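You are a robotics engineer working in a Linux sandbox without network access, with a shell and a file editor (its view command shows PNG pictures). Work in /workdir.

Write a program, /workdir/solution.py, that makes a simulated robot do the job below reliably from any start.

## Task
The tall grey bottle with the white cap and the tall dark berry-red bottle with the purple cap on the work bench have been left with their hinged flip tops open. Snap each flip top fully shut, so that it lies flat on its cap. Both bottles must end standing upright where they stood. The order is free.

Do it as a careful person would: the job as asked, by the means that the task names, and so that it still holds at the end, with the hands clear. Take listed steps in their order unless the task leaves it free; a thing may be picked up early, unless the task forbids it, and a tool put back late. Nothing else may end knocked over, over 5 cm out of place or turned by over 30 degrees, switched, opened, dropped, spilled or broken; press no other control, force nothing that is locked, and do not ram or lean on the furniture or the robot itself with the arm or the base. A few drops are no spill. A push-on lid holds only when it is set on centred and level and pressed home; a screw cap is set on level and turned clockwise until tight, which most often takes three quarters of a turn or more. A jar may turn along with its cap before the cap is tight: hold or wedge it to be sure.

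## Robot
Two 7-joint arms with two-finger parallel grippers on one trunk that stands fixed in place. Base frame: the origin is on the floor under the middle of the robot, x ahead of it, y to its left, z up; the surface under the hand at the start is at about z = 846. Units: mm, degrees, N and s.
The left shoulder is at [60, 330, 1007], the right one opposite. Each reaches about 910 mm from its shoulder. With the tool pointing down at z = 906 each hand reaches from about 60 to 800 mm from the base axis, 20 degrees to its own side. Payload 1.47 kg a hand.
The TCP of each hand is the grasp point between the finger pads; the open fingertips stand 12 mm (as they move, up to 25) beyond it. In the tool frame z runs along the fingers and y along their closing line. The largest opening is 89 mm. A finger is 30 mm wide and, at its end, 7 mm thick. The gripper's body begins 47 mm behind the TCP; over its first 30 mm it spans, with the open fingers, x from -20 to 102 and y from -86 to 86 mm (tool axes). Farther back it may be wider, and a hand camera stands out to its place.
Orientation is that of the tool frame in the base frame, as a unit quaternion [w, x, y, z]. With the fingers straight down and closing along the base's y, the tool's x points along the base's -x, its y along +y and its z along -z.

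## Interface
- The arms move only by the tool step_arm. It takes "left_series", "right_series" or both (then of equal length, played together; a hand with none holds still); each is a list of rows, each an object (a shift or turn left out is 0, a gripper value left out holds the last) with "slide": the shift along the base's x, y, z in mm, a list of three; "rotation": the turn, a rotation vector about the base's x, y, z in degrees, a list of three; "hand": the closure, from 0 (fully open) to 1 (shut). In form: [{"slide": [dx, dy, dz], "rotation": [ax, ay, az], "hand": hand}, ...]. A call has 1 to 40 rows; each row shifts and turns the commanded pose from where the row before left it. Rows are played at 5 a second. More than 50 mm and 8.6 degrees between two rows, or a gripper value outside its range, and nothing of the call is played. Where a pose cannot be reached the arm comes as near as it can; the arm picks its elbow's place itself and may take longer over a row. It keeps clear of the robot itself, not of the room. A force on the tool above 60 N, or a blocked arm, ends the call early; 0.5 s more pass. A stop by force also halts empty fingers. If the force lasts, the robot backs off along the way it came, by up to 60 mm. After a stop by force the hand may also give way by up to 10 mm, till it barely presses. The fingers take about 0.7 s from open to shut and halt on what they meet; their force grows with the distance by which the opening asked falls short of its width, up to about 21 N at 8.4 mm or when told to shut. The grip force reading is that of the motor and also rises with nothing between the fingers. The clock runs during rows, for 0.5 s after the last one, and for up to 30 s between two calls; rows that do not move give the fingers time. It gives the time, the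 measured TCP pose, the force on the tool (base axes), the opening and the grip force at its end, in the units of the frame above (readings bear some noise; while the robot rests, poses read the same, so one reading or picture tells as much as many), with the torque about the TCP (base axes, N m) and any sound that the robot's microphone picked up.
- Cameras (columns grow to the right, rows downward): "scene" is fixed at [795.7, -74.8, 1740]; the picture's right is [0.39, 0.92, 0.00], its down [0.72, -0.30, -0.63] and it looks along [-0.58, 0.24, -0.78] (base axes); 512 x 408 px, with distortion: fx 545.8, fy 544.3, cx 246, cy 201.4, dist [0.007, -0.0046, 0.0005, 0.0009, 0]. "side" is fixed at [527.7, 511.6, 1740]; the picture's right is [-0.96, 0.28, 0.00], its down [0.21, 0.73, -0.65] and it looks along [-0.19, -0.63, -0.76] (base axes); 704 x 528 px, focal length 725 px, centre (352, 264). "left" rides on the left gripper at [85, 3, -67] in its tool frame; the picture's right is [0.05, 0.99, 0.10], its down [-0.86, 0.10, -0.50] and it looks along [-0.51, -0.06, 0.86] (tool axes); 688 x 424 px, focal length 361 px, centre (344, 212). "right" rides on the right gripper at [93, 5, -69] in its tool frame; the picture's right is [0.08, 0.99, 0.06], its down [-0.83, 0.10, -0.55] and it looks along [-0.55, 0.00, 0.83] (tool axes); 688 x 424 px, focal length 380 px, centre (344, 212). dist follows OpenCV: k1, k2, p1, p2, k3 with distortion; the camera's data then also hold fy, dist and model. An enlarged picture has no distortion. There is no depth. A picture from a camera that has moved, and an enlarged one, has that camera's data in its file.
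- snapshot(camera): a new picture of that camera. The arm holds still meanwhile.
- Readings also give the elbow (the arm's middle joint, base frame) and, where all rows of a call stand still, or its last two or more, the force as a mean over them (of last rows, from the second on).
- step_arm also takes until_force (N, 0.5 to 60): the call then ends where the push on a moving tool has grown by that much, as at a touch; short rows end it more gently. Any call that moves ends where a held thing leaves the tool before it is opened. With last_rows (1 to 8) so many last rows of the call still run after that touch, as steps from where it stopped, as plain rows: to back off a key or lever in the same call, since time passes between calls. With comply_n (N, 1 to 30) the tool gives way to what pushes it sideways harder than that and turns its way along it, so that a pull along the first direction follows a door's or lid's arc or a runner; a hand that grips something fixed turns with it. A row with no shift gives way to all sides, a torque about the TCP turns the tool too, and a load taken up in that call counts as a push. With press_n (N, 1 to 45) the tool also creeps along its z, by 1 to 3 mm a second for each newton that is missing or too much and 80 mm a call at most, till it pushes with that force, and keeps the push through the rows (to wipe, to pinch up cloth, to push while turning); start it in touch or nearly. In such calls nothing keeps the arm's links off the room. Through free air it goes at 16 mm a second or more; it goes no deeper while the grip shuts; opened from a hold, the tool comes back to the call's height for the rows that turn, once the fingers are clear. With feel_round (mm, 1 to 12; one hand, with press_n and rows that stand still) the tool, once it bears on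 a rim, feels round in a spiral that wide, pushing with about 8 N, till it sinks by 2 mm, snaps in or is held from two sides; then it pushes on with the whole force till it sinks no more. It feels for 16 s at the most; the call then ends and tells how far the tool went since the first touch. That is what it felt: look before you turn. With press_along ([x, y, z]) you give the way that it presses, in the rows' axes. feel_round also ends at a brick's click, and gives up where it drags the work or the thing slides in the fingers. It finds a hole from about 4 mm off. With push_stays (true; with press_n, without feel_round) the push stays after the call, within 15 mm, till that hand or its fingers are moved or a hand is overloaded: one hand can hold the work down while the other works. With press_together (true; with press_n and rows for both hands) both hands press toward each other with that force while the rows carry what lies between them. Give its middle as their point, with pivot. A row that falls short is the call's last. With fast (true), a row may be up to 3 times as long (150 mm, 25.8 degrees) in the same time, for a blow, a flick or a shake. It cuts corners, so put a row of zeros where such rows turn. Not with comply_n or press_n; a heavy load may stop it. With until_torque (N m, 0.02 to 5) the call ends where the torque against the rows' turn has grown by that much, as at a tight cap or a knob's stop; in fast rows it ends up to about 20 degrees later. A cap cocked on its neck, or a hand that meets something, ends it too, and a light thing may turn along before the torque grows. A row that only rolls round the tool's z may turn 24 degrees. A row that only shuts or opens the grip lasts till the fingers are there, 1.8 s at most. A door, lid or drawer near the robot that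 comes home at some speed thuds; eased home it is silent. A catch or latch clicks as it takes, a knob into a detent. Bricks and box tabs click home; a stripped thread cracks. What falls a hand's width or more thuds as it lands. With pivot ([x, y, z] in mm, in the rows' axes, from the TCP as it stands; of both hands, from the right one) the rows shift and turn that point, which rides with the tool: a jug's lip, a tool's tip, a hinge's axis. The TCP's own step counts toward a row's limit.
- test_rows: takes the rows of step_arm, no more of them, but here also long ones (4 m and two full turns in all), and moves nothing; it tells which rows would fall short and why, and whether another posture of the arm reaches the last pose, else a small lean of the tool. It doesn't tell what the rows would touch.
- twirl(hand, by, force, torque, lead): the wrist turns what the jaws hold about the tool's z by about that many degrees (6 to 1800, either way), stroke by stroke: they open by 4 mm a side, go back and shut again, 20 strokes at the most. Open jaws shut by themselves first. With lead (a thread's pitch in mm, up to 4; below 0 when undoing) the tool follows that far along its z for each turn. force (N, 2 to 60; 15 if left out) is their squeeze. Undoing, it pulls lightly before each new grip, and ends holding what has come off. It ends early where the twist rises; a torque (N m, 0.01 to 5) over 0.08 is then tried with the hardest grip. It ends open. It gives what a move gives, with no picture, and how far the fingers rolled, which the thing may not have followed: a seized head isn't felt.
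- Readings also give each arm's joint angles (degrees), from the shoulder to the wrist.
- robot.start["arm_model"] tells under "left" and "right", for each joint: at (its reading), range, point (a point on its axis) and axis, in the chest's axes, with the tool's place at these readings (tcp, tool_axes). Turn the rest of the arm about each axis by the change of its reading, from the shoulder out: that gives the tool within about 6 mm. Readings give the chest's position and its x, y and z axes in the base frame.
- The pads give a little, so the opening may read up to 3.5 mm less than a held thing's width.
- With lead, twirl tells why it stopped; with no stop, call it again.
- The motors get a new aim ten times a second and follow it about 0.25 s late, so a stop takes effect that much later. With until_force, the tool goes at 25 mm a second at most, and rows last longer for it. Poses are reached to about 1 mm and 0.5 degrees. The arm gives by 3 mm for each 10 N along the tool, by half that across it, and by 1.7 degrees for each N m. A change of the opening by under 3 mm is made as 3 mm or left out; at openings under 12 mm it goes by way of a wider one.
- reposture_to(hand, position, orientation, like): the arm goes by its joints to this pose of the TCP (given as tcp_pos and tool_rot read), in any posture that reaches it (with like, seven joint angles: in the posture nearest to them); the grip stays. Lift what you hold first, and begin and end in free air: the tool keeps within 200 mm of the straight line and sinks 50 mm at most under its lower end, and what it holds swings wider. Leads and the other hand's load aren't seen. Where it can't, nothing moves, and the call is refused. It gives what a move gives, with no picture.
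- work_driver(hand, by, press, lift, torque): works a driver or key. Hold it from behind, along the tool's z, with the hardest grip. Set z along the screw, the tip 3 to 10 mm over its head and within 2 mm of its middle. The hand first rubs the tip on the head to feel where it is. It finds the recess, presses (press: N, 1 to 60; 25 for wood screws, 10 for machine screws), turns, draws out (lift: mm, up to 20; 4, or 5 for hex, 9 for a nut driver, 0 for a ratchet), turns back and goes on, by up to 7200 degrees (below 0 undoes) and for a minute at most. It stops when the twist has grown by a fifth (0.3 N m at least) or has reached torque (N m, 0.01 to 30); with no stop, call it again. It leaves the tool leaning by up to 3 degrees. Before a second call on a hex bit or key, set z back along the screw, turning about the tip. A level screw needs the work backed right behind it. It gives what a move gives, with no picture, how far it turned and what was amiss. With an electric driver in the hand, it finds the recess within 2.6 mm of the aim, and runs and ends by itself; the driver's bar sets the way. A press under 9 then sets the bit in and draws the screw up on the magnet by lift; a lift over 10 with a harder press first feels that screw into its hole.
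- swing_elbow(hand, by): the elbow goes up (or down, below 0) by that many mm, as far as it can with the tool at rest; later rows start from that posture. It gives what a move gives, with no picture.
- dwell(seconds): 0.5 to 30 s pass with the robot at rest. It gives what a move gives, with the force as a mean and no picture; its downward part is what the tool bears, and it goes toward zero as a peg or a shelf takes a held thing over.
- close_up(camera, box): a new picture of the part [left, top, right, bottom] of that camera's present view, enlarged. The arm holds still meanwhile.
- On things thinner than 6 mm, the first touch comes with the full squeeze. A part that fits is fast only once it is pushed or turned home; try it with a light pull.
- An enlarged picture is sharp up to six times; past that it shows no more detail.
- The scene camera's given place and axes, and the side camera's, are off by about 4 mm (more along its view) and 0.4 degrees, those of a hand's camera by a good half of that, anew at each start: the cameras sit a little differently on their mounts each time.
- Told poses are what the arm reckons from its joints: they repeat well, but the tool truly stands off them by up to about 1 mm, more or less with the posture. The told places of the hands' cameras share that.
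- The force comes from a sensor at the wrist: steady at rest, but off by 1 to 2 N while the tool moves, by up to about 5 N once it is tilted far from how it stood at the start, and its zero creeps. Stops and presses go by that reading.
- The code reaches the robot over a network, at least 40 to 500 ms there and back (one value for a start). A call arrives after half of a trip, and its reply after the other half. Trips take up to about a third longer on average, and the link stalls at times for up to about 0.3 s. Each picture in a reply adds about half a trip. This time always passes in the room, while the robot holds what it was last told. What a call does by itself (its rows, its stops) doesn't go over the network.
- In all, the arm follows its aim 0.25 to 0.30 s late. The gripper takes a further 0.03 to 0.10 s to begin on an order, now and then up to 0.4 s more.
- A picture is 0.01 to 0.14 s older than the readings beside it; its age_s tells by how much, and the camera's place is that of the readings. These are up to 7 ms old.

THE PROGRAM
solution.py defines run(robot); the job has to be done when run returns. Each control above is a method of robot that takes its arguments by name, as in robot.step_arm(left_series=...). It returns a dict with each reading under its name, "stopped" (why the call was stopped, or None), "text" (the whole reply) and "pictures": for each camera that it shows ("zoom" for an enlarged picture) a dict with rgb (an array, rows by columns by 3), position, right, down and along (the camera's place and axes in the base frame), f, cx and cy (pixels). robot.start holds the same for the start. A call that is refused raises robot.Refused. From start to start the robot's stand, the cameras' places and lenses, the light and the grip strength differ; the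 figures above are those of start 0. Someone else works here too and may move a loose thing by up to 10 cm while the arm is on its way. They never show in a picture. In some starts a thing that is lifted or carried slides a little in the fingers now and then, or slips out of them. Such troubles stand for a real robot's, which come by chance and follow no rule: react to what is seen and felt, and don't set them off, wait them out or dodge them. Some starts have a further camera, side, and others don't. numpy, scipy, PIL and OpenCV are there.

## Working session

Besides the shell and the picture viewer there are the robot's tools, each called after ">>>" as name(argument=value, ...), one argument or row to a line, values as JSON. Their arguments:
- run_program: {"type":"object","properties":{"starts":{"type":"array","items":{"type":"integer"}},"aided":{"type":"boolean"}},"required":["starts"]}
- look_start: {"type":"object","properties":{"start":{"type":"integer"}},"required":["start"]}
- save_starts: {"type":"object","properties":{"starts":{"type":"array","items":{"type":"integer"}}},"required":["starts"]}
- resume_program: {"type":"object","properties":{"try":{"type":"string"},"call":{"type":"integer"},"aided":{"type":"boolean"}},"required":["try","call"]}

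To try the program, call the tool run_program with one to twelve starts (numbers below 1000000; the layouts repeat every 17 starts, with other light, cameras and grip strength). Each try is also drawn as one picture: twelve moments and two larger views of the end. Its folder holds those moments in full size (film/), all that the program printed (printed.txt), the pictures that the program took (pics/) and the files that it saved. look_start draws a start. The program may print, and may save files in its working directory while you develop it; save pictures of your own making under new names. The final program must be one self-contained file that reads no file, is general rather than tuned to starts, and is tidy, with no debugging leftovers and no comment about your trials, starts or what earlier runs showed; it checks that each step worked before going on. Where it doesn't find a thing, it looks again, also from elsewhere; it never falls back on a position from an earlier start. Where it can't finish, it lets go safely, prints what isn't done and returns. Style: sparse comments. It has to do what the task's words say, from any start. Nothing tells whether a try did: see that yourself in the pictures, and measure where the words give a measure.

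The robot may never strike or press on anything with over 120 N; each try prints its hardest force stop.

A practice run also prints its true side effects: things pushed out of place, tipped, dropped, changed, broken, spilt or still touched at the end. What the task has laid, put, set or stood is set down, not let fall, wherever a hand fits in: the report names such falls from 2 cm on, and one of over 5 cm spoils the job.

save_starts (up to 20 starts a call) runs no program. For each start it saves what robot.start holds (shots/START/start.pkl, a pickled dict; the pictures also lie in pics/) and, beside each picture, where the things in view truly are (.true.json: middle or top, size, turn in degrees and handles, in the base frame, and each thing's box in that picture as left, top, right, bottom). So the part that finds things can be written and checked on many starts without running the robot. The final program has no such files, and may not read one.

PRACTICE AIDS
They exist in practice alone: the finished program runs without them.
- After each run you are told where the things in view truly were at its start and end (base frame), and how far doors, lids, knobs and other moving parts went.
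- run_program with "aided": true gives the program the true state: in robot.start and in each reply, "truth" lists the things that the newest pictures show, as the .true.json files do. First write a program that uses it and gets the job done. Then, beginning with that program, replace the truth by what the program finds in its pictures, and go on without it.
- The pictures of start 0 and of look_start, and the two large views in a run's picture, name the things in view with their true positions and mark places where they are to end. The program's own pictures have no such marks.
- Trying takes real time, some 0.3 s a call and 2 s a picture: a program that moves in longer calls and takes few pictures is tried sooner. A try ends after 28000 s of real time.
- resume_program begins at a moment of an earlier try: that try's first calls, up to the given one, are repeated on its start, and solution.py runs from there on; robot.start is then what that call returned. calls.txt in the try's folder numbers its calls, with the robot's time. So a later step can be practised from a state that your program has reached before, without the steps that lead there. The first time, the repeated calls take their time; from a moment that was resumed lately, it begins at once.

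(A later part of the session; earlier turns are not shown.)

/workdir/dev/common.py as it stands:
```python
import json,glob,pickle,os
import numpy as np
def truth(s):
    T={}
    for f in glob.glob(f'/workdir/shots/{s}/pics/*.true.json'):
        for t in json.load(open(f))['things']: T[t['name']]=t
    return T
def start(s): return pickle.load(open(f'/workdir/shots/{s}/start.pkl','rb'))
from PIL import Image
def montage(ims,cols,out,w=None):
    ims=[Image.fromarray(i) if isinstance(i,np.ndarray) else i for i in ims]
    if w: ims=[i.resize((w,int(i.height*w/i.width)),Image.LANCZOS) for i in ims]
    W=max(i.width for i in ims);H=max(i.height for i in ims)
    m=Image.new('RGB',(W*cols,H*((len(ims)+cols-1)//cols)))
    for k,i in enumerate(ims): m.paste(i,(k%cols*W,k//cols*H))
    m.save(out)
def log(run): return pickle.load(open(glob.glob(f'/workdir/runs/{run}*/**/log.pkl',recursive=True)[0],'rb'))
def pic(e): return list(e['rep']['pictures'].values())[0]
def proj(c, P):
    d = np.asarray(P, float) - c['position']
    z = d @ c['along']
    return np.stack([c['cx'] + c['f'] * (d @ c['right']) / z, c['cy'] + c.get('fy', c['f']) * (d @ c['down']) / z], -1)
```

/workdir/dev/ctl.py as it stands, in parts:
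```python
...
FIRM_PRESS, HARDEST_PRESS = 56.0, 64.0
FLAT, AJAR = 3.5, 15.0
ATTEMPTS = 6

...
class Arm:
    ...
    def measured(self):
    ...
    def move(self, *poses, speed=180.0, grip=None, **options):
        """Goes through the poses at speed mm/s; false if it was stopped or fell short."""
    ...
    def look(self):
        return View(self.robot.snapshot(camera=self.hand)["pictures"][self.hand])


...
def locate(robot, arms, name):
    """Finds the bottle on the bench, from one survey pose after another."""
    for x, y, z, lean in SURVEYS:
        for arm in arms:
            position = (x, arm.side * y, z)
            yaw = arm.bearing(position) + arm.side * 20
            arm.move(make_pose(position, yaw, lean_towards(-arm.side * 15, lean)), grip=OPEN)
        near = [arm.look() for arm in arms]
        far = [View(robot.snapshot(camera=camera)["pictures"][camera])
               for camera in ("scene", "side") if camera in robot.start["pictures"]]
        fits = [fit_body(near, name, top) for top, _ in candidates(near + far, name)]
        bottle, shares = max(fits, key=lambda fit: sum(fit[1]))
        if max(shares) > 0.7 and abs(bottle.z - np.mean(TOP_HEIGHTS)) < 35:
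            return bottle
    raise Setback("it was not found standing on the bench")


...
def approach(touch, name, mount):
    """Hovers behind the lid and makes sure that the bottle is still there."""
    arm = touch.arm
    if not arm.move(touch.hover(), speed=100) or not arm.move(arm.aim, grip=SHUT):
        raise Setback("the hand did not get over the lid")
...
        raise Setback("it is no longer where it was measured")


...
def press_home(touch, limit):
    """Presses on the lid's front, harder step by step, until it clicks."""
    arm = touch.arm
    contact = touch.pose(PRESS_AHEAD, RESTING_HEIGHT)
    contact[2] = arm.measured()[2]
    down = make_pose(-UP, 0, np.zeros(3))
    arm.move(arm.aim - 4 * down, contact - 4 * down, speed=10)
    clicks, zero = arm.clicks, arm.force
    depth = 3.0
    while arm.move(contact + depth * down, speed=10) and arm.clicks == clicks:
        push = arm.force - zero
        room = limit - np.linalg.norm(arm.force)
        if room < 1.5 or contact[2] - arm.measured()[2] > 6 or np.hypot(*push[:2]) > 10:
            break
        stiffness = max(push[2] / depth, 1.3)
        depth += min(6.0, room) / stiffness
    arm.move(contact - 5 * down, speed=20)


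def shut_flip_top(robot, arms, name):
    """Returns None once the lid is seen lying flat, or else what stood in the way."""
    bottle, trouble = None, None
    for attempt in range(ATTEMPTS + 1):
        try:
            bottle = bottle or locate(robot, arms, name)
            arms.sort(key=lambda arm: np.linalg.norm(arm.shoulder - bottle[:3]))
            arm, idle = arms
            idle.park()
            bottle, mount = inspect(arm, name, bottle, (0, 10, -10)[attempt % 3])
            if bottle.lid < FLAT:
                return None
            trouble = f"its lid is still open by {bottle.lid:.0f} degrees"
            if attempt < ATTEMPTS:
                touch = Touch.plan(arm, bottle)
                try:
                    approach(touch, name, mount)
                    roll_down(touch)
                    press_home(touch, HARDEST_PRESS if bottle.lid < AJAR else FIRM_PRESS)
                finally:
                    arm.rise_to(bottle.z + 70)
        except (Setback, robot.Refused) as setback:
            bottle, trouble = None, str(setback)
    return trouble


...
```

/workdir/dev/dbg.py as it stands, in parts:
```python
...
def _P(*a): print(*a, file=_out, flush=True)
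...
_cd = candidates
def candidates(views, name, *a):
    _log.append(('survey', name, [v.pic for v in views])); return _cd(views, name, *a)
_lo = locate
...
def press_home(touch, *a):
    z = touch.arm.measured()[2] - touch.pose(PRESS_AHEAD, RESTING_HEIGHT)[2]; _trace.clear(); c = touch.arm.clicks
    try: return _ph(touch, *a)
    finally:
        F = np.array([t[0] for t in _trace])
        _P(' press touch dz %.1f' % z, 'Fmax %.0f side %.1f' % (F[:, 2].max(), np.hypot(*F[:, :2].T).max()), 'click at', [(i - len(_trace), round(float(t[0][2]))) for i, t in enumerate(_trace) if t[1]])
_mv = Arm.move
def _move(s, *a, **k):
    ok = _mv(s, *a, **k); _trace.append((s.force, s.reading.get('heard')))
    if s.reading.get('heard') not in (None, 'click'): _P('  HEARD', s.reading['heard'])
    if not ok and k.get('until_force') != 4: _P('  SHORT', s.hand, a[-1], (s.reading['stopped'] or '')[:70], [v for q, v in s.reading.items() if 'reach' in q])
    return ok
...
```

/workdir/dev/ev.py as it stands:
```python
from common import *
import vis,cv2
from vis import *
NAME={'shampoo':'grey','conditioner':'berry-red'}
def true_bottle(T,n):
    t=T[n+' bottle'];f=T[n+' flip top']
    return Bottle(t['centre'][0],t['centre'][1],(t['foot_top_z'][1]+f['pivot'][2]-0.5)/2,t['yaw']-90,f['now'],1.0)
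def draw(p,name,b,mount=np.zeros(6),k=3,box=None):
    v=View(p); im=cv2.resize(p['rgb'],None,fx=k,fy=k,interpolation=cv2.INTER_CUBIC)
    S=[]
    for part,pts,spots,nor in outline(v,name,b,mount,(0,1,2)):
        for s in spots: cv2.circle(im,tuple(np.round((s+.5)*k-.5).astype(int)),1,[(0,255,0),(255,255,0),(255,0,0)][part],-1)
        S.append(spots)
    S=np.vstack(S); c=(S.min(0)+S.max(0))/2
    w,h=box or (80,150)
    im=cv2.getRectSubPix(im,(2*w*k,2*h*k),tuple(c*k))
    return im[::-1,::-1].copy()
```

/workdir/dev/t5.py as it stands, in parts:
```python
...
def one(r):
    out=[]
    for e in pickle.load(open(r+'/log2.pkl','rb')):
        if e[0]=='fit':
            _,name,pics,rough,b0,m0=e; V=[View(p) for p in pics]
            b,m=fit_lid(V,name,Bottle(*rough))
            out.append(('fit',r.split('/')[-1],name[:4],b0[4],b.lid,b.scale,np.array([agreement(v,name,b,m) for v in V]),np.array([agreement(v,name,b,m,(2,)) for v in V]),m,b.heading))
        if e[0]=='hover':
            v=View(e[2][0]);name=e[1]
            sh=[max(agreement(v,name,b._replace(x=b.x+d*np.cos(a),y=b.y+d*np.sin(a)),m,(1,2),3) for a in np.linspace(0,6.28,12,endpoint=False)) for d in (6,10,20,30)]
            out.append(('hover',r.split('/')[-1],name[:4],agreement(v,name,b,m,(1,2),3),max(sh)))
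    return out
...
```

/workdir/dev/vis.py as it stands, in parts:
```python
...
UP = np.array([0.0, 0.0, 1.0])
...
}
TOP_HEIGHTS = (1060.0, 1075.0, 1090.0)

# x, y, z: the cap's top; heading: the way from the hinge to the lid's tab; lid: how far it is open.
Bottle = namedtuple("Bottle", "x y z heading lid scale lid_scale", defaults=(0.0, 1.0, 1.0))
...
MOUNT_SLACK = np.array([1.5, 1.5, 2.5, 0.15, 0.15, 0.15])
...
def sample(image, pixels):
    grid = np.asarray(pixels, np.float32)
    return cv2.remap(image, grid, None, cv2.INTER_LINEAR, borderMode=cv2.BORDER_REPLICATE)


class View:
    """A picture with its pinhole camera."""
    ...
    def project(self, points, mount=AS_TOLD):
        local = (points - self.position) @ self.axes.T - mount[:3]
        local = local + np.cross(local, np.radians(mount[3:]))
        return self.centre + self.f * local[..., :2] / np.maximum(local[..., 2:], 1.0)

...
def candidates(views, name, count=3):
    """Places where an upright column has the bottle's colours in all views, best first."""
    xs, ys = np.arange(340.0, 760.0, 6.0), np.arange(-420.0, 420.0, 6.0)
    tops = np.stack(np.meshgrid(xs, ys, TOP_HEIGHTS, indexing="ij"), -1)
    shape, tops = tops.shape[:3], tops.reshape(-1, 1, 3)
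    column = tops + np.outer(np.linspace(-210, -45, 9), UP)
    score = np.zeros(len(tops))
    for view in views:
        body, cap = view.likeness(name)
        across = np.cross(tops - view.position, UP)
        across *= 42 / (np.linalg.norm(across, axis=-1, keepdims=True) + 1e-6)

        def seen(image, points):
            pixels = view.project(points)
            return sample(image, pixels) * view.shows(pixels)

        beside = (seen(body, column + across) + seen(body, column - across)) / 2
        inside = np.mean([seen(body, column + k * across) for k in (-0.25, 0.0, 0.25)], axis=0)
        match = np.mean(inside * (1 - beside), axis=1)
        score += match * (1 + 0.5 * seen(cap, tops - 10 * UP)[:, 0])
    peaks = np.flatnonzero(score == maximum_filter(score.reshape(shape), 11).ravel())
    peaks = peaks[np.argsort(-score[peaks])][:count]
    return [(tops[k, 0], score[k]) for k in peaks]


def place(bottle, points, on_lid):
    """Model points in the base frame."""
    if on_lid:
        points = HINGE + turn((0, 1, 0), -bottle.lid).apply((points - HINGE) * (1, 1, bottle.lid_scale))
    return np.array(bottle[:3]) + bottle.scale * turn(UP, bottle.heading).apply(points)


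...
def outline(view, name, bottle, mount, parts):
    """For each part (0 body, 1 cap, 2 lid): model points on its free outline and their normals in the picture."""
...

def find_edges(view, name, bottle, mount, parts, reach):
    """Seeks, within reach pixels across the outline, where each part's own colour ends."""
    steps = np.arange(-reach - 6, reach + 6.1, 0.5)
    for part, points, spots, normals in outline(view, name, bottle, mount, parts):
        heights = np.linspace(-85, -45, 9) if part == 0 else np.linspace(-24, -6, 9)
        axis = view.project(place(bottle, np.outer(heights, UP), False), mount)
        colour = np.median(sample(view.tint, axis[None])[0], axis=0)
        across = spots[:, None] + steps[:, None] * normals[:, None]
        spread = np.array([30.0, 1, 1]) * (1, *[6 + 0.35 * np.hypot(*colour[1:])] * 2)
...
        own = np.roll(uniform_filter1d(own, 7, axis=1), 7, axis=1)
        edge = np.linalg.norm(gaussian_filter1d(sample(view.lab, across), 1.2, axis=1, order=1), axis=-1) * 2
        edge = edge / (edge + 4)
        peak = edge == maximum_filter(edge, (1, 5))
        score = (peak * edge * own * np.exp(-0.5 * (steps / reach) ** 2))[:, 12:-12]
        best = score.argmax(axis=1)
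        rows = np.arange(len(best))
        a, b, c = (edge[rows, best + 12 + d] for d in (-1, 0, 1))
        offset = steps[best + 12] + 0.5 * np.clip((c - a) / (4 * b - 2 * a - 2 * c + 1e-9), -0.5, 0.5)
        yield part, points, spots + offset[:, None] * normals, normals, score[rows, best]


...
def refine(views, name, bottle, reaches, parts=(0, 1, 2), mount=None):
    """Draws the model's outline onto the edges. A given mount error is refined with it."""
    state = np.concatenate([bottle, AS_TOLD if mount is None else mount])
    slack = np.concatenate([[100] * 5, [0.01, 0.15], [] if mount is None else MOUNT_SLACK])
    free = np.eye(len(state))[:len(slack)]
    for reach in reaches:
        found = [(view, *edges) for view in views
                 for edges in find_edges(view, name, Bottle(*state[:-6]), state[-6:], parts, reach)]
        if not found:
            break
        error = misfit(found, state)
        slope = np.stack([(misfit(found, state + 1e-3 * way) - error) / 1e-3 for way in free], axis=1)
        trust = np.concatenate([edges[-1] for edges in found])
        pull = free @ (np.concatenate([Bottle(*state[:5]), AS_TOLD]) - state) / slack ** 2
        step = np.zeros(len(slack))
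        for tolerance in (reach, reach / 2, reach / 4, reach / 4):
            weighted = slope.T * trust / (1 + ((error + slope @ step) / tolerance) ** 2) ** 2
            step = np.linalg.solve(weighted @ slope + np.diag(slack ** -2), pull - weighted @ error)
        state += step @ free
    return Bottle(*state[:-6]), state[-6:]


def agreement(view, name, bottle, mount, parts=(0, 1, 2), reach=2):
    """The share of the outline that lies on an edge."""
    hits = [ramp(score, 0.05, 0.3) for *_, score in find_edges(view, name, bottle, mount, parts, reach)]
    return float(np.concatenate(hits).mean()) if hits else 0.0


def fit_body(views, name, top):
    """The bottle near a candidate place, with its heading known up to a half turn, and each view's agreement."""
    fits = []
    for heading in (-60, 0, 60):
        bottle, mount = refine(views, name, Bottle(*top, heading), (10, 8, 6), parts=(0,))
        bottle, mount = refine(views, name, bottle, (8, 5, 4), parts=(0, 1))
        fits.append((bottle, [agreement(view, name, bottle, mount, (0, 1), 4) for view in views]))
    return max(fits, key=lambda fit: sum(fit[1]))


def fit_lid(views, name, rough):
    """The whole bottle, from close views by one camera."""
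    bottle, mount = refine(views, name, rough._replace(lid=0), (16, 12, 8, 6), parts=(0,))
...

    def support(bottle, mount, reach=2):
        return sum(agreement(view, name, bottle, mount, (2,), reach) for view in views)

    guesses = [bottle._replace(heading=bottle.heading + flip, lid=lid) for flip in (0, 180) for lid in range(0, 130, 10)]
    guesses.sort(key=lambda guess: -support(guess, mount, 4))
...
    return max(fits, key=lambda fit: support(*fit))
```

```bash
cd /workdir/dev; python - <<'E'
s=open('vis.py').read()
a=s.index("def fit_lid(")
s=s[:a]+'''def fit_lid(views, name, rough):
    """The whole bottle and the mount error, from close views by one camera."""
    bottle, mount = refine(views, name, rough._replace(lid=0), (16, 12, 8, 6), parts=(0,))
    bottle, mount = refine(views, name, bottle, (8, 6, 4), parts=(0, 1), mount=mount)

    def support(bottle, mount, reach=2):
        return sum(agreement(view, name, bottle, mount, (2,), reach) for view in views)

    hinge_known = rough.lid > FLAT
    guesses = [bottle._replace(heading=bottle.heading + flip, lid=lid)
               for flip in ((0,) if hinge_known else (0, 180)) for lid in range(0, 130, 10)]
    guesses.sort(key=lambda guess: -support(guess, mount, 4))
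    fits = [refine(views, name, guess, (6, 4, 3, 3), mount=mount) for guess in guesses[:4]]
    return max(fits, key=lambda fit: (fit[0].lid > -FLAT, support(*fit)))
'''
s=s.replace("TOP_HEIGHTS = (1060.0, 1075.0, 1090.0)\n","TOP_HEIGHTS = (1060.0, 1075.0, 1090.0)\nFLAT, AJAR = 3.5, 15.0\n")
s=s.replace("""        spread = np.array([30.0, 1, 1]) * (1, *[6 + 0.35 * np.hypot(*colour[1:])] * 2)
        own = np.exp(-0.5 * np.sum(((sample(view.tint, across) - colour) / spread) ** 2, axis=-1))
        own = np.roll(uniform_filter1d(own, 7, axis=1), 7, axis=1)
""","""        own = np.roll(uniform_filter1d(resembles(sample(view.tint, across), colour), 7, axis=1), 7, axis=1)
""")
s=s.replace("def find_edges(",'''def resembles(tints, colour):
    """From 0 to 1; shade and gloss change lightness and saturation far more than hue."""
    saturation, hue = np.hypot(*colour[1:]), np.arctan2(colour[2], colour[1])
    light, a, b = np.moveaxis(tints - colour, -1, 0)
    paler, other = a * np.cos(hue) + b * np.sin(hue), b * np.cos(hue) - a * np.sin(hue)
    return np.exp(-0.5 * ((light / SL) ** 2 + (paler / (S0 + SA * saturation)) ** 2 + (other / (S0 + SB * saturation)) ** 2))


import os
SL,S0,SA,SB=map(float,os.environ.get("S","30,6,0.35,0.35").split(","))
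def find_edges(''')
open('vis.py','w').write(s)
c=open('ctl.py').read()
c=c.replace("FLAT, AJAR = 3.5, 15.0\n","").replace("if bottle.lid < FLAT:","if abs(bottle.lid) < FLAT:")
open('ctl.py','w').write(c)
E
for S in 30,6,0.35,0.35 35,7,0.6,0.3; do echo $S; S=$S OMP_NUM_THREADS=1 python t5.py 008 009; done
cat > v2.py <<'E'
from ev import *
import sys
R=[]
for r in sorted(sum((glob.glob('/workdir/runs/%s*'%a) for a in sys.argv[2:]),[])):
  for e in pickle.load(open(r+'/log2.pkl','rb')):
    if e[0]!=sys.argv[1]: continue
    _,name,pics,rough,b,m=e; b=Bottle(*b)
    for p in pics:
        v=View(p);K=3
        a=agreement(v,name,b,m,(1,2),3) if e[0]=='hover' else agreement(v,name,b,m)
        R.append((a,r,p,name,b,m))
R.sort(key=lambda x:x[0]);ims=[]
for a,r,p,name,b,m in R[:6]:
        v=View(p);print(a,r)
        im=cv2.resize(p['rgb'],None,fx=K,fy=K,interpolation=cv2.INTER_CUBIC)
        for (part,pts,goal,nor,sc),(_,_,sp,_) in zip(find_edges(v,name,b,m,(0,1,2),3),outline(v,name,b,m,(0,1,2))):
            for g,s in zip(sp,sc):
                cv2.circle(im,tuple(np.round((g+.5)*K-.5).astype(int)),2,(0,255,0) if s>.2 else (255,0,0),-1)
        c=v.project(np.array(b[:3])-(0,0,15),m)
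        ims.append(cv2.getRectSubPix(im,(140*K,160*K),tuple(c*K))[::-1,::-1].copy())
montage(ims,3,'/tmp/m.png')
E
S=35,7,0.6,0.3 python v2.py hover 008 009
```

```text
30,6,0.35,0.35
grey small lids [-0.2  0.   0.1  0.1  0.2  0.6  0.7  0.8  0.8  0.9  7.   7.   7.4  7.6  7.7  8.1]
 agree min [0.58 0.6  0.61 0.62 0.62 0.63 0.64 0.64] lid min [0.37 0.43 0.49 0.51 0.66 0.66 0.7  0.72]
 big lids diff [-1.2 -0.3 -0.  -0.   0.1  0.1  0.2  0.4  0.4  0.5]
 hover true [0.81 0.81 0.82 0.82 0.83 0.83 0.83 0.83] shifted [0.53 0.52 0.49 0.48 0.48 0.47 0.46 0.46]
    ('009_start6', 'grey', np.float64(-1.2478995695685655), np.float64(0.9122813692610658)) [0.93 0.98 0.7 ] [ 0.78  0.14 -0.18  0.01 -0.06 -0.05] -50
berr small lids [-0.9 -0.3 -0.1 -0.   0.1  0.2  0.7  1.6  1.6  2.   2.5  6.8  7.2  7.5  7.9  8.3  8.7]
 agree min [0.78 0.78 0.81 0.81 0.81 0.82 0.83 0.83] lid min [0.51 0.84 0.84 0.84 0.85 0.86 0.86 0.87]
 big lids diff [-0.1 -0.   0.1  0.1  0.2  0.3  0.4  0.4  0.6  0.9]
 hover true [0.49 0.59 0.64 0.66 0.67 0.69 0.7  0.71] shifted [0.59 0.59 0.55 0.52 0.52 0.51 0.49 0.47]
    ('009_start2', 'berr', np.float64(0.45329668791038635), np.float64(2.506433929240635)) [0.91 0.99 0.92] [-1.56 -1.19 -1.53 -0.03 -0.16 -0.08] 9
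    ('009_start5', 'berr', np.float64(0.1484988892126235), np.float64(1.5636949179226374)) [0.85 0.99 0.94] [ 0.82 -0.45 -0.93 -0.06 -0.08 -0.1 ] 54
    ('009_start6', 'berr', np.float64(3.5197931212755336), np.float64(0.1805299869674409)) [0.95 0.91 0.97] [-0.39  0.29  3.91  0.01 -0.08 -0.08] 5
    ('009_start6', 'berr', np.float64(2.249874093947668), np.float64(1.9624267682220307)) [0.99 0.94 0.95] [-0.08  0.06  4.15  0.01 -0.06 -0.06] 185
    ('009_start7', 'berr', np.float64(2.039790853462856), np.float64(1.5959836508652125)) [1.   0.99 0.98] [-0.48 -0.38 -3.04 -0.03 -0.09 -0.09] 32
35,7,0.6,0.3
grey small lids [-0.2 -0.1  0.1  0.1  0.3  0.6  0.7  0.7  0.7  0.9  6.9  7.4  7.7  7.8  8.1 13. ]
 agree min [0.71 0.72 0.73 0.74 0.74 0.74 0.74 0.76] lid min [0.64 0.71 0.86 0.87 0.88 0.88 0.89 0.89]
 big lids diff [-0.4 -0.3 -0.  -0.   0.1  0.1  0.1  0.1  0.3  0.4]
 hover true [0.81 0.81 0.82 0.82 0.82 0.83 0.83 0.83] shifted [0.58 0.54 0.53 0.51 0.5  0.49 0.48 0.48]
    ('009_start6', 'grey', np.float64(5.940483661524169), np.float64(13.0039730568484)) [0.98 0.97 0.96] [ 0.33  0.05  0.27  0.02 -0.02 -0.06] -50
    ('009_start6', 'grey', np.float64(-1.2478995695685655), np.float64(0.8944766736550402)) [0.93 0.99 1.  ] [ 0.82  0.14 -0.2   0.01 -0.06 -0.06] -50
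berr small lids [-0.9 -0.4 -0.3 -0.1 -0.   0.1  0.1  0.4  0.8  1.2  1.8  6.9  7.1  7.8  8.1  8.3  8.5]
 agree min [0.85 0.92 0.92 0.93 0.93 0.93 0.94 0.94] lid min [0.58 0.9  0.91 0.91 0.93 0.94 0.94 0.94]
 big lids diff [-0.3 -0.1 -0.1  0.   0.2  0.2  0.4  0.5  0.9  1. ]
 hover true [0.68 0.74 0.75 0.82 0.82 0.84 0.85 0.87] shifted [0.63 0.6  0.59 0.59 0.54 0.53 0.52 0.52]
    ('009_start6', 'berr', np.float64(10.19839844424171), np.float64(8.49837093779785)) [0.94 0.99 0.98] [-0.48 -0.07  4.34  0.02 -0.08 -0.06] 6
    ('009_start6', 'berr', np.float64(3.5197931212755336), np.float64(0.09012429579956656)) [1.   0.91 0.99] [-0.35  0.33  4.07  0.01 -0.09 -0.08] 5
    ('009_start6', 'berr', np.float64(2.249874093947668), np.float64(1.8393743990057119)) [1.   0.95 0.98] [-0.04  0.08  4.31  0.01 -0.07 -0.07] 185
0.6506704193558457 /workdir/runs/009_start2
0.6701630104680297 /workdir/runs/009_start9
0.7801936481124883 /workdir/runs/009_start9
0.8057050298286098 /workdir/runs/009_start7
0.809645040263652 /workdir/runs/009_start9
0.8165964978736999 /workdir/runs/009_start6
```

View /tmp/m.png

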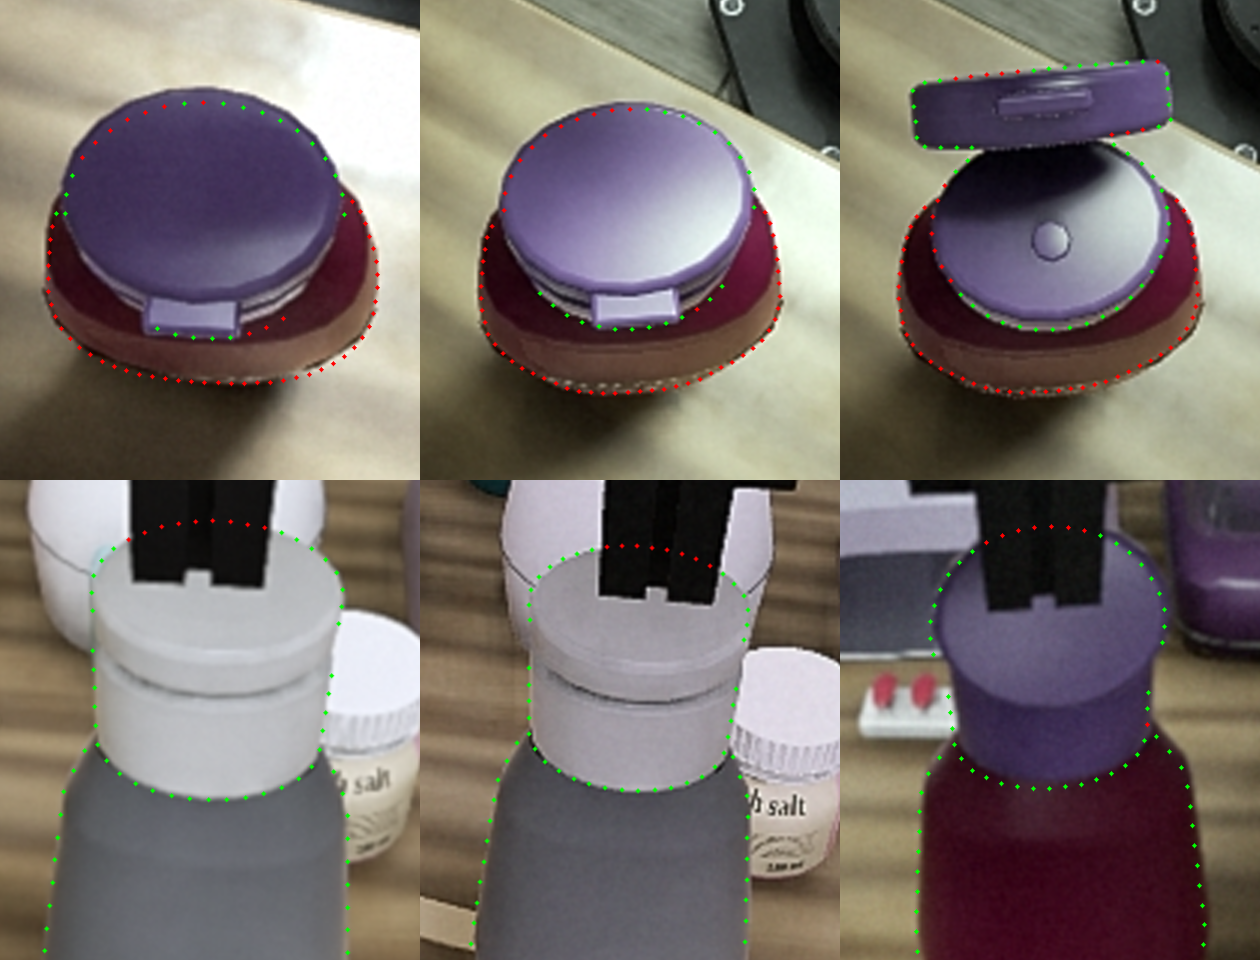

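```bash
cd /workdir/dev; python - <<'E'
s=open('vis.py').read()
s=s.replace('SL,S0,SA,SB=map(float,os.environ.get("S","30,6,0.35,0.35").split(","))','SL,S0,SA,SB,TS=map(float,os.environ.get("S","35,7,0.6,0.3,0.06").split(","))').replace("[0.01, 0.15], []","[0.01, TS], []")
s=s.replace('''def fit_body(''','''def still_there(view, name, bottle, mount):
    return max(agreement(view, name, bottle._replace(x=bottle.x + dx, y=bottle.y + dy), mount, (1, 2), 3)
               for dx in (-1, 0, 1) for dy in (-1, 0, 1))


def fit_body(''')
open('vis.py','w').write(s)
t=open('t5.py').read()
t=t.replace("agreement(v,name,b._replace(x=b.x+d*np.cos(a),y=b.y+d*np.sin(a)),m,(1,2),3) for a in np.linspace(0,6.28,12,endpoint=False)) for d in (6,10,20,30)","still_there(v,name,b._replace(x=b.x+d*np.cos(a),y=b.y+d*np.sin(a)),m) for a in np.linspace(0,6.28,5,endpoint=False)+d) for d in (8,20,30)").replace("agreement(v,name,b,m,(1,2),3),max(sh)","still_there(v,name,b,m),max(sh)")
open('t5.py','w').write(t)
E
for S in 35,7,0.6,0.3,0.04 35,7,0.6,0.3,0.08; do echo $S; S=$S OMP_NUM_THREADS=1 python t5.py 008 009; done
```

```text
35,7,0.6,0.3,0.04
grey small lids [-0.7 -0.4 -0.4 -0.4 -0.3 -0.2 -0.1 -0.   0.   0.5  6.2  6.7  6.9  7.1  7.5  7.9]
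 agree min [0.71 0.72 0.72 0.73 0.74 0.74 0.75 0.76] lid min [0.64 0.71 0.84 0.86 0.88 0.88 0.88 0.89]
 big lids diff [-0.3 -0.1 -0.  -0.   0.1  0.1  0.1  0.1  0.2  0.5]
 hover true [0.81 0.83 0.83 0.83 0.84 0.84 0.84 0.84] shifted [0.58 0.57 0.55 0.54 0.51 0.51 0.49 0.49]
    ('009_start6', 'grey', np.float64(5.940483661524169), np.float64(7.850312249304435)) [0.96 0.98 0.99] [ 0.35  0.04 -0.14 -0.   -0.02 -0.06] -51
berr small lids [-0.4 -0.1  0.   0.1  0.3  0.4  0.5  0.9  1.7  2.1  3.   7.3  7.4  7.4  7.6  9.4  9.7]
 agree min [0.85 0.92 0.93 0.93 0.93 0.93 0.94 0.95] lid min [0.58 0.9  0.91 0.92 0.93 0.93 0.93 0.94]
 big lids diff [-0.2 -0.1 -0.   0.   0.1  0.1  0.1  0.2  0.6  1. ]
 hover true [0.81 0.83 0.84 0.85 0.85 0.96 0.97 0.98] shifted [0.59 0.56 0.56 0.52 0.5  0.48 0.48 0.48]
    ('009_start6', 'berr', np.float64(3.5197931212755336), np.float64(1.66390492883679)) [1.   0.97 1.  ] [-0.41  0.34  4.31  0.01 -0.08 -0.08] 5
    ('009_start6', 'berr', np.float64(2.249874093947668), np.float64(2.976316746820022)) [1.   0.94 0.97] [ 0.    0.07  4.27  0.02 -0.07 -0.07] 185
    ('009_start7', 'berr', np.float64(2.039790853462856), np.float64(2.0802147132010638)) [1. 1. 1.] [-0.42 -0.36 -3.   -0.04 -0.11 -0.09] 32
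35,7,0.6,0.3,0.08
grey small lids [-0.4 -0.3 -0.1 -0.   0.   0.1  0.1  0.3  0.6  0.6  6.6  7.   7.3  7.3  7.7 11.6]
 agree min [0.71 0.72 0.73 0.74 0.74 0.74 0.75 0.76] lid min [0.64 0.71 0.86 0.86 0.86 0.87 0.88 0.88]
 big lids diff [-1.4 -0.3 -0.   0.1  0.1  0.1  0.2  0.3  0.4  0.6]
 hover true [0.82 0.82 0.83 0.83 0.84 0.84 0.84 0.84] shifted [0.58 0.57 0.56 0.53 0.51 0.51 0.5  0.49]
    ('009_start6', 'grey', np.float64(5.940483661524169), np.float64(11.601156103791556)) [0.97 0.96 0.98] [ 0.28 -0.16 -0.07  0.01 -0.02 -0.08] -51
    ('009_start6', 'grey', np.float64(-1.2478995695685655), np.float64(0.5532111152551772)) [0.93 0.98 1.  ] [ 0.79  0.09 -0.23  0.01 -0.06 -0.06] -50
berr small lids [-0.7 -0.2 -0.1  0.   0.2  0.2  0.4  0.9  0.9  1.8  2.3  7.1  7.3  7.6  7.8  9.   9.1]
 agree min [0.85 0.93 0.93 0.93 0.93 0.93 0.94 0.94] lid min [0.58 0.9  0.91 0.92 0.92 0.93 0.94 0.94]
 big lids diff [-0.1 -0.1  0.   0.1  0.1  0.3  0.4  0.8  0.8  0.9]
 hover true [0.81 0.83 0.84 0.85 0.85 0.97 0.97 0.98] shifted [0.6  0.56 0.56 0.53 0.51 0.49 0.48 0.47]
    ('009_start6', 'berr', np.float64(3.5197931212755336), np.float64(0.8808026425256859)) [1.   0.92 1.  ] [-0.38  0.33  4.21  0.01 -0.09 -0.08] 5
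    ('009_start6', 'berr', np.float64(2.249874093947668), np.float64(2.3328690750107435)) [1.   0.94 0.98] [-0.03  0.07  4.27  0.02 -0.07 -0.06] 185
    ('009_start7', 'berr', np.float64(2.039790853462856), np.float64(1.8235374307178032)) [1.   0.99 1.  ] [-0.43 -0.38 -3.   -0.04 -0.11 -0.09] 32
```

```bash
cd /workdir/dev; cat > t6.py <<'E'
from ev import *
import sys,vis
from scipy.optimize import least_squares
np.set_printoptions(suppress=True,linewidth=200,precision=1)
for r in sorted(glob.glob('/workdir/runs/00[89]*')):
    for e in pickle.load(open(r+'/log2.pkl','rb')):
        if e[0]!='fit' or e[4][4]>20: continue
        _,name,pics,rough,b,m=e; V=[View(p) for p in pics]; b=Bottle(*b)
        if abs((b.heading+180)%360-180)>90: b=b._replace(heading=b.heading-180)
        b,m=refine(V,name,b,(3,3),mount=m); b=b._replace(lid_scale=1)
        tl=0 if b.lid<4.5 else 7.3
        F=[(k,v,*x) for k,v in enumerate(V) for x in find_edges(v,name,b,m,(0,1,2),3)]
        def res(s,ts,ps):
            bb=Bottle(*s[:7]);out=[]
            for k,v,part,pts,goal,nor,sc in F:
                out.append(np.sum((v.project(place(bb,pts,part==2),s[7:13]+s[13+6*k:19+6*k])-goal)*nor,1)*np.sqrt(sc))
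            out.append([(s[5]-1)/.01,(s[6]-1)/ts]);out.append(s[7:13]/MOUNT_SLACK);out.append(s[13:]/np.tile([1,1,1,.3,.3,.3],3)/ps)
            o=np.concatenate(out[:-3]); o=np.sign(o)*.7*np.sqrt(np.log1p((o/.7)**2))
            return np.concatenate([o]+out[-3:])
        S=[least_squares(res,np.r_[b,m,np.zeros(18)],args=a) for a in ((.001,.001),(.001,1),(.1,.001),(.1,1))]
        print(r[-11:],name[:4],np.array([s.x[4]-tl for s in S]),np.array([s.cost for s in S]),'th %.2f'%S[3].x[6],S[3].x[13:].reshape(3,6)[:,:3].ravel())
E
python t6.py | sort -k2,2 -s
```

```text
/008_start0 berr [ 0.4  0.8 -0.3 -0.1] [19.4 16.3 19.2 16. ] th 1.04 [ 0.1  0.3 -0.1 -0.1  0.2  0.1 -0.1 -0.3  0.3]
/008_start1 berr [0.2 0.3 0.2 0.5] [18.7 16.5 18.7 16.5] th 0.99 [-0.2  0.1  0.1 -0.1  0.  -0.  -0.  -0.3 -0.1]
008_start12 berr [-0.1  0.3 -0.7 -0.6] [16.6 14.5 16.5 14.2] th 1.04 [ 0.2  0.4  0.  -0.1  0.2  0.2 -0.3 -0.3  0.2]
/008_start3 berr [ 0.2  0.5 -0.3  0.1] [17.4 14.9 17.4 14.9] th 1.02 [ 0.2  0.5 -0.1 -0.1 -0.1  0.2 -0.1 -0.2  0.3]
/009_start2 berr [0.4 0.6 0.1 0.5] [20.  16.1 19.9 16.1] th 1.00 [-0.3 -0.1  0.2 -0.1  0.  -0.5  0.2 -0.2  0.1]
/009_start2 berr [0.9 0.9 0.6 0.7] [18.6 15.6 18.6 15.6] th 1.01 [-0.5 -0.1  0.4 -0.1 -0.1 -0.6  0.1 -0.3 -0. ]
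/009_start5 berr [-0.2 -0.2  0.3 -0.4] [21.4 14.9 21.3 14.9] th 1.00 [ 0.1 -0.  -0.3 -0.1  0.3 -0.1  0.3 -0.2  0.2]
/009_start5 berr [ 0.2  0.2  0.  -0.3] [18.1 15.7 18.  15.6] th 1.02 [ 0.  -0.  -0.1 -0.   0.  -0.3  0.2 -0.   0.2]
/009_start6 berr [2.8 3.1 1.6 1.9] [19.6 17.7 19.1 17.3] th 1.05 [ 0.1  0.3  0.1 -0.  -0.  -0.1 -0.2 -0.1  0.3]
/009_start6 berr [2.1 2.5 0.5 0.9] [16.3 14.2 15.6 13.6] th 1.07 [ 0.   0.6 -0.1  0.1 -0.1 -0.1 -0.1 -0.2  0.6]
/009_start6 berr [2.1 2.7 0.6 1.4] [17.5 15.  16.9 14.5] th 1.06 [ 0.2  0.6 -0.3  0.   0.   0.1 -0.  -0.3  0.5]
/009_start7 berr [2.7 2.8 0.9 1.1] [15.8 14.8 14.9 14. ] th 1.07 [-0.1 -0.  -0.3  0.   0.   0.1  0.2 -0.2 -0.1]
/009_start7 berr [2.2 2.4 1.1 1.1] [21.4 18.1 21.  17.6] th 1.06 [-0.3 -0.1  0.   0.2  0.  -0.7  0.3 -0.1  0.4]
/009_start8 berr [ 0.4  0.7 -0.3 -0. ] [16.3 14.4 16.2 14.2] th 1.03 [ 0.1  0.1 -0.1  0.  -0.  -0.1  0.1  0.1  0.3]
/009_start8 berr [ 0.2  0.4 -0.2  0.1] [16.3 15.  16.3 15. ] th 1.01 [-0.1  0.1  0.2  0.1 -0.  -0.4 -0.1  0.1  0.3]
/009_start9 berr [0.8 1.  0.3 0.4] [17.2 15.2 17.1 15. ] th 1.03 [ 0.3  0.1 -0.2  0.   0.  -0.2  0.2  0.1  0.5]
/009_start9 berr [0.8 0.8 0.1 0.1] [16.4 15.2 16.3 15.1] th 1.03 [ 0.1 -0.   0.1  0.2 -0.  -0.5  0.1  0.2  0.5]
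/008_start0 grey [-0.5 -0.6 -0.3 -0.3] [14.7 13.6 14.7 13.5] th 0.98 [-0.4 -0.1 -0.  -0.1  0.1  0.1  0.1  0.3  0.2]
/008_start1 grey [-0.4 -0.4 -0.  -0. ] [18.  16.8 18.  16.7] th 0.98 [-0.2  0.2  0.2  0.2 -0.2  0.  -0.   0.1  0. ]
008_start12 grey [-0.1 -0.3  0.4  0.2] [13.5 12.9 13.4 12.9] th 0.98 [-0.  -0.2 -0.1 -0.1  0.  -0.1 -0.1  0.2 -0. ]
/008_start3 grey [ 0.3 -0.   0.6  0.3] [18.6 16.5 18.6 16.5] th 0.99 [-0.  -0.3 -0.1 -0.3  0.1  0.2  0.1  0.2 -0.1]
/009_start2 grey [-0.1 -0.1  0.4  0.5] [19.1 17.3 19.1 17.2] th 0.97 [-0.   0.1  0.4  0.1  0.  -0.1  0.3 -0.1  0.1]
/009_start2 grey [-0.1 -0.   0.3  0.5] [17.8 15.3 17.7 15.3] th 0.98 [ 0.1  0.2  0.5  0.1 -0.1 -0.4  0.2 -0.1  0.2]
/009_start5 grey [-0.5 -0.8  0.2 -0.2] [18.3 16.3 18.2 16.2] th 0.97 [-0.2 -0.2 -0.1  0.2 -0.2  0.  -0.3  0.3 -0.2]
/009_start5 grey [-0.5 -0.7  0.2  0.2] [18.  16.2 17.9 16. ] th 0.96 [-0.  -0.3 -0.   0.1 -0.  -0.2 -0.3  0.1 -0.1]
/009_start6 grey [-1.2 -1.4 -0.3 -0.3] [13.9 12.9 13.4 12.3] th 0.95 [-0.1 -0.1  0.2  0.2 -0.   0.1  0.1  0.1 -0.2]
/009_start6 grey [-0.4 -0.4  0.7  0.6] [11.8 11.1 11.2 10.6] th 0.95 [ 0.  -0.1  0.2  0.1 -0.   0.   0.1  0.  -0.2]
/009_start7 grey [-0.8 -1.  -0.  -0.4] [22.9 18.9 22.7 18.8] th 0.97 [-0.6  0.3  0.   0.3 -0.1  0.2 -0.   0.3  0.2]
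/009_start7 grey [-0.7 -0.4 -0.3  0. ] [19.6 16.5 19.5 16.4] th 0.98 [-0.4  0.4  0.1  0.2 -0.1 -0.2 -0.   0.1  0.5]
/009_start8 grey [-1.2 -1.2 -0.3 -0.3] [15.9 15.  15.6 14.8] th 0.96 [-0.2  0.3  0.2  0.1 -0.2 -0.   0.2  0.1  0.2]
/009_start8 grey [-0.6 -0.5  0.3  0.5] [14.9 14.4 14.6 14.2] th 0.95 [-0.1  0.3  0.1 -0.2 -0.  -0.   0.2  0.1  0.3]
/009_start9 grey [-0.1 -0.1  0.6  0.6] [16.5 16.1 16.4 16. ] th 0.97 [ 0.1  0.1  0.2  0.   0.  -0.1  0.2 -0.1  0. ]
/009_start9 grey [-0.2 -0.3  0.1  0.2] [15.5 14.9 15.4 14.9] th 0.98 [ 0.2  0.   0.3 -0.   0.  -0.2  0.3 -0.1  0. ]
```

```bash
cd /workdir/dev; python - <<'E'
s=open('vis.py').read()
a=s.index("import os\n"); b=s.index("def find_edges(")
s=s[:a]+s[b:]
s=s.replace("    return np.exp(-0.5 * ((light / SL) ** 2 + (paler / (S0 + SA * saturation)) ** 2 + (other / (S0 + SB * saturation)) ** 2))\n",
"""    distance = (light / 35) ** 2 + (deeper / (7 + 0.6 * saturation)) ** 2 + (other / (7 + 0.3 * saturation)) ** 2
    return np.exp(-0.5 * distance)
""").replace("paler, other =","deeper, other =")
s=s.replace("[0.01, TS], []","[0.01, 0.05], []")
s=s.replace('''    return max(agreement(view, name, bottle._replace(x=bottle.x + dx, y=bottle.y + dy), mount, (1, 2), 3)
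               for dx in (-1, 0, 1) for dy in (-1, 0, 1))''','''    nearby = [bottle._replace(x=bottle.x + dx, y=bottle.y + dy) for dx in (0, -1, 1) for dy in (0, -1, 1)]
    return any(agreement(view, name, shifted, mount, (1, 2), 3) > 0.68 for shifted in nearby)''')
s=s.replace("        score += match * (1 + 0.5 * seen(cap, tops - 10 * UP)[:, 0])\n","        score += match * (1 + 0.5 * seen(cap, tops - 10 * UP)[:, 0]) / len(views)\n")
s=s.replace("for k in peaks]","for k in peaks if score[k] > 0.2]")
s=s.replace("FLAT, AJAR = 3.5, 15.0\n","\n# Lid angles. A lid that only rests on its catch stands about 7 degrees open.\nFLAT, FLAT_AFTER_CLICK, AJAR = 3.0, 5.0, 15.0\n")
open('vis.py','w').write(s)

c=open('ctl.py').read()
c=c.replace('''        fits = [fit_body(near, name, top) for top, _ in candidates(near + far, name)]
        bottle, shares = max(fits, key=lambda fit: sum(fit[1]))
        if max(shares) > 0.7 and abs(bottle.z - np.mean(TOP_HEIGHTS)) < 35:
            return bottle
''','''        found = []
        for top, colour_match in candidates(near + far, name):
            bottle, shares = fit_body(near, name, top)
            if max(shares) > 0.7 and np.linalg.norm(bottle[:3] - top) < 45:
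                found.append((colour_match + sum(shares), bottle))
        if found:
            return max(found)[1]
''')
c=c.replace("    if agreement(arm.look(), name, touch.bottle, mount, (1, 2), 3) < 0.65:","    if not still_there(arm.look(), name, touch.bottle, mount):")
c=c.replace("    arm.move(contact - 5 * down, speed=20)\n","    arm.move(contact - 5 * down, speed=20)\n    return arm.clicks > clicks\n")
c=c.replace("    bottle, trouble = None, None\n","    bottle, trouble, clicked = None, None, False\n")
c=c.replace("if abs(bottle.lid) < FLAT:","if abs(bottle.lid) < (FLAT_AFTER_CLICK if clicked else FLAT):")
c=c.replace("                    press_home(touch, H","                    clicked |= press_home(touch, H")
open('ctl.py','w').write(c)

d=open('dbg.py').read()
d=d.replace("(s.reading['stopped'] or '')[:70]","(s.reading['stopped'] or '')[:400]")
d=d.replace("_trace.append((s.force, s.reading.get('heard')))","_trace.append((s.force, s.reading.get('heard'), a[-1][:3], s.measured()[:3], s.reading[s.hand + '_wrist_torque']))")
d=d.replace("        F = np.array([t[0] for t in _trace])\n","        F = np.array([t[0] for t in _trace]); _log.append(('press', list(_trace), tuple(touch.bottle)))\n")
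d=d.replace("_log.append(('survey', name, [v.pic for v in views])); return _cd(views, name, *a)","_log.append(('survey', name, [v.pic for v in views])); c = _cd(views, name, *a); _P('cand', len(views), [round(float(k[1]), 2) for k in c]); return c")
open('dbg.py','w').write(d)
E
cat vis.py ctl.py dbg.py > ../solution.py; python -m pyflakes ../solution.py 2>&1 | head
```

```text
python3.13: No module named pyflakes
```

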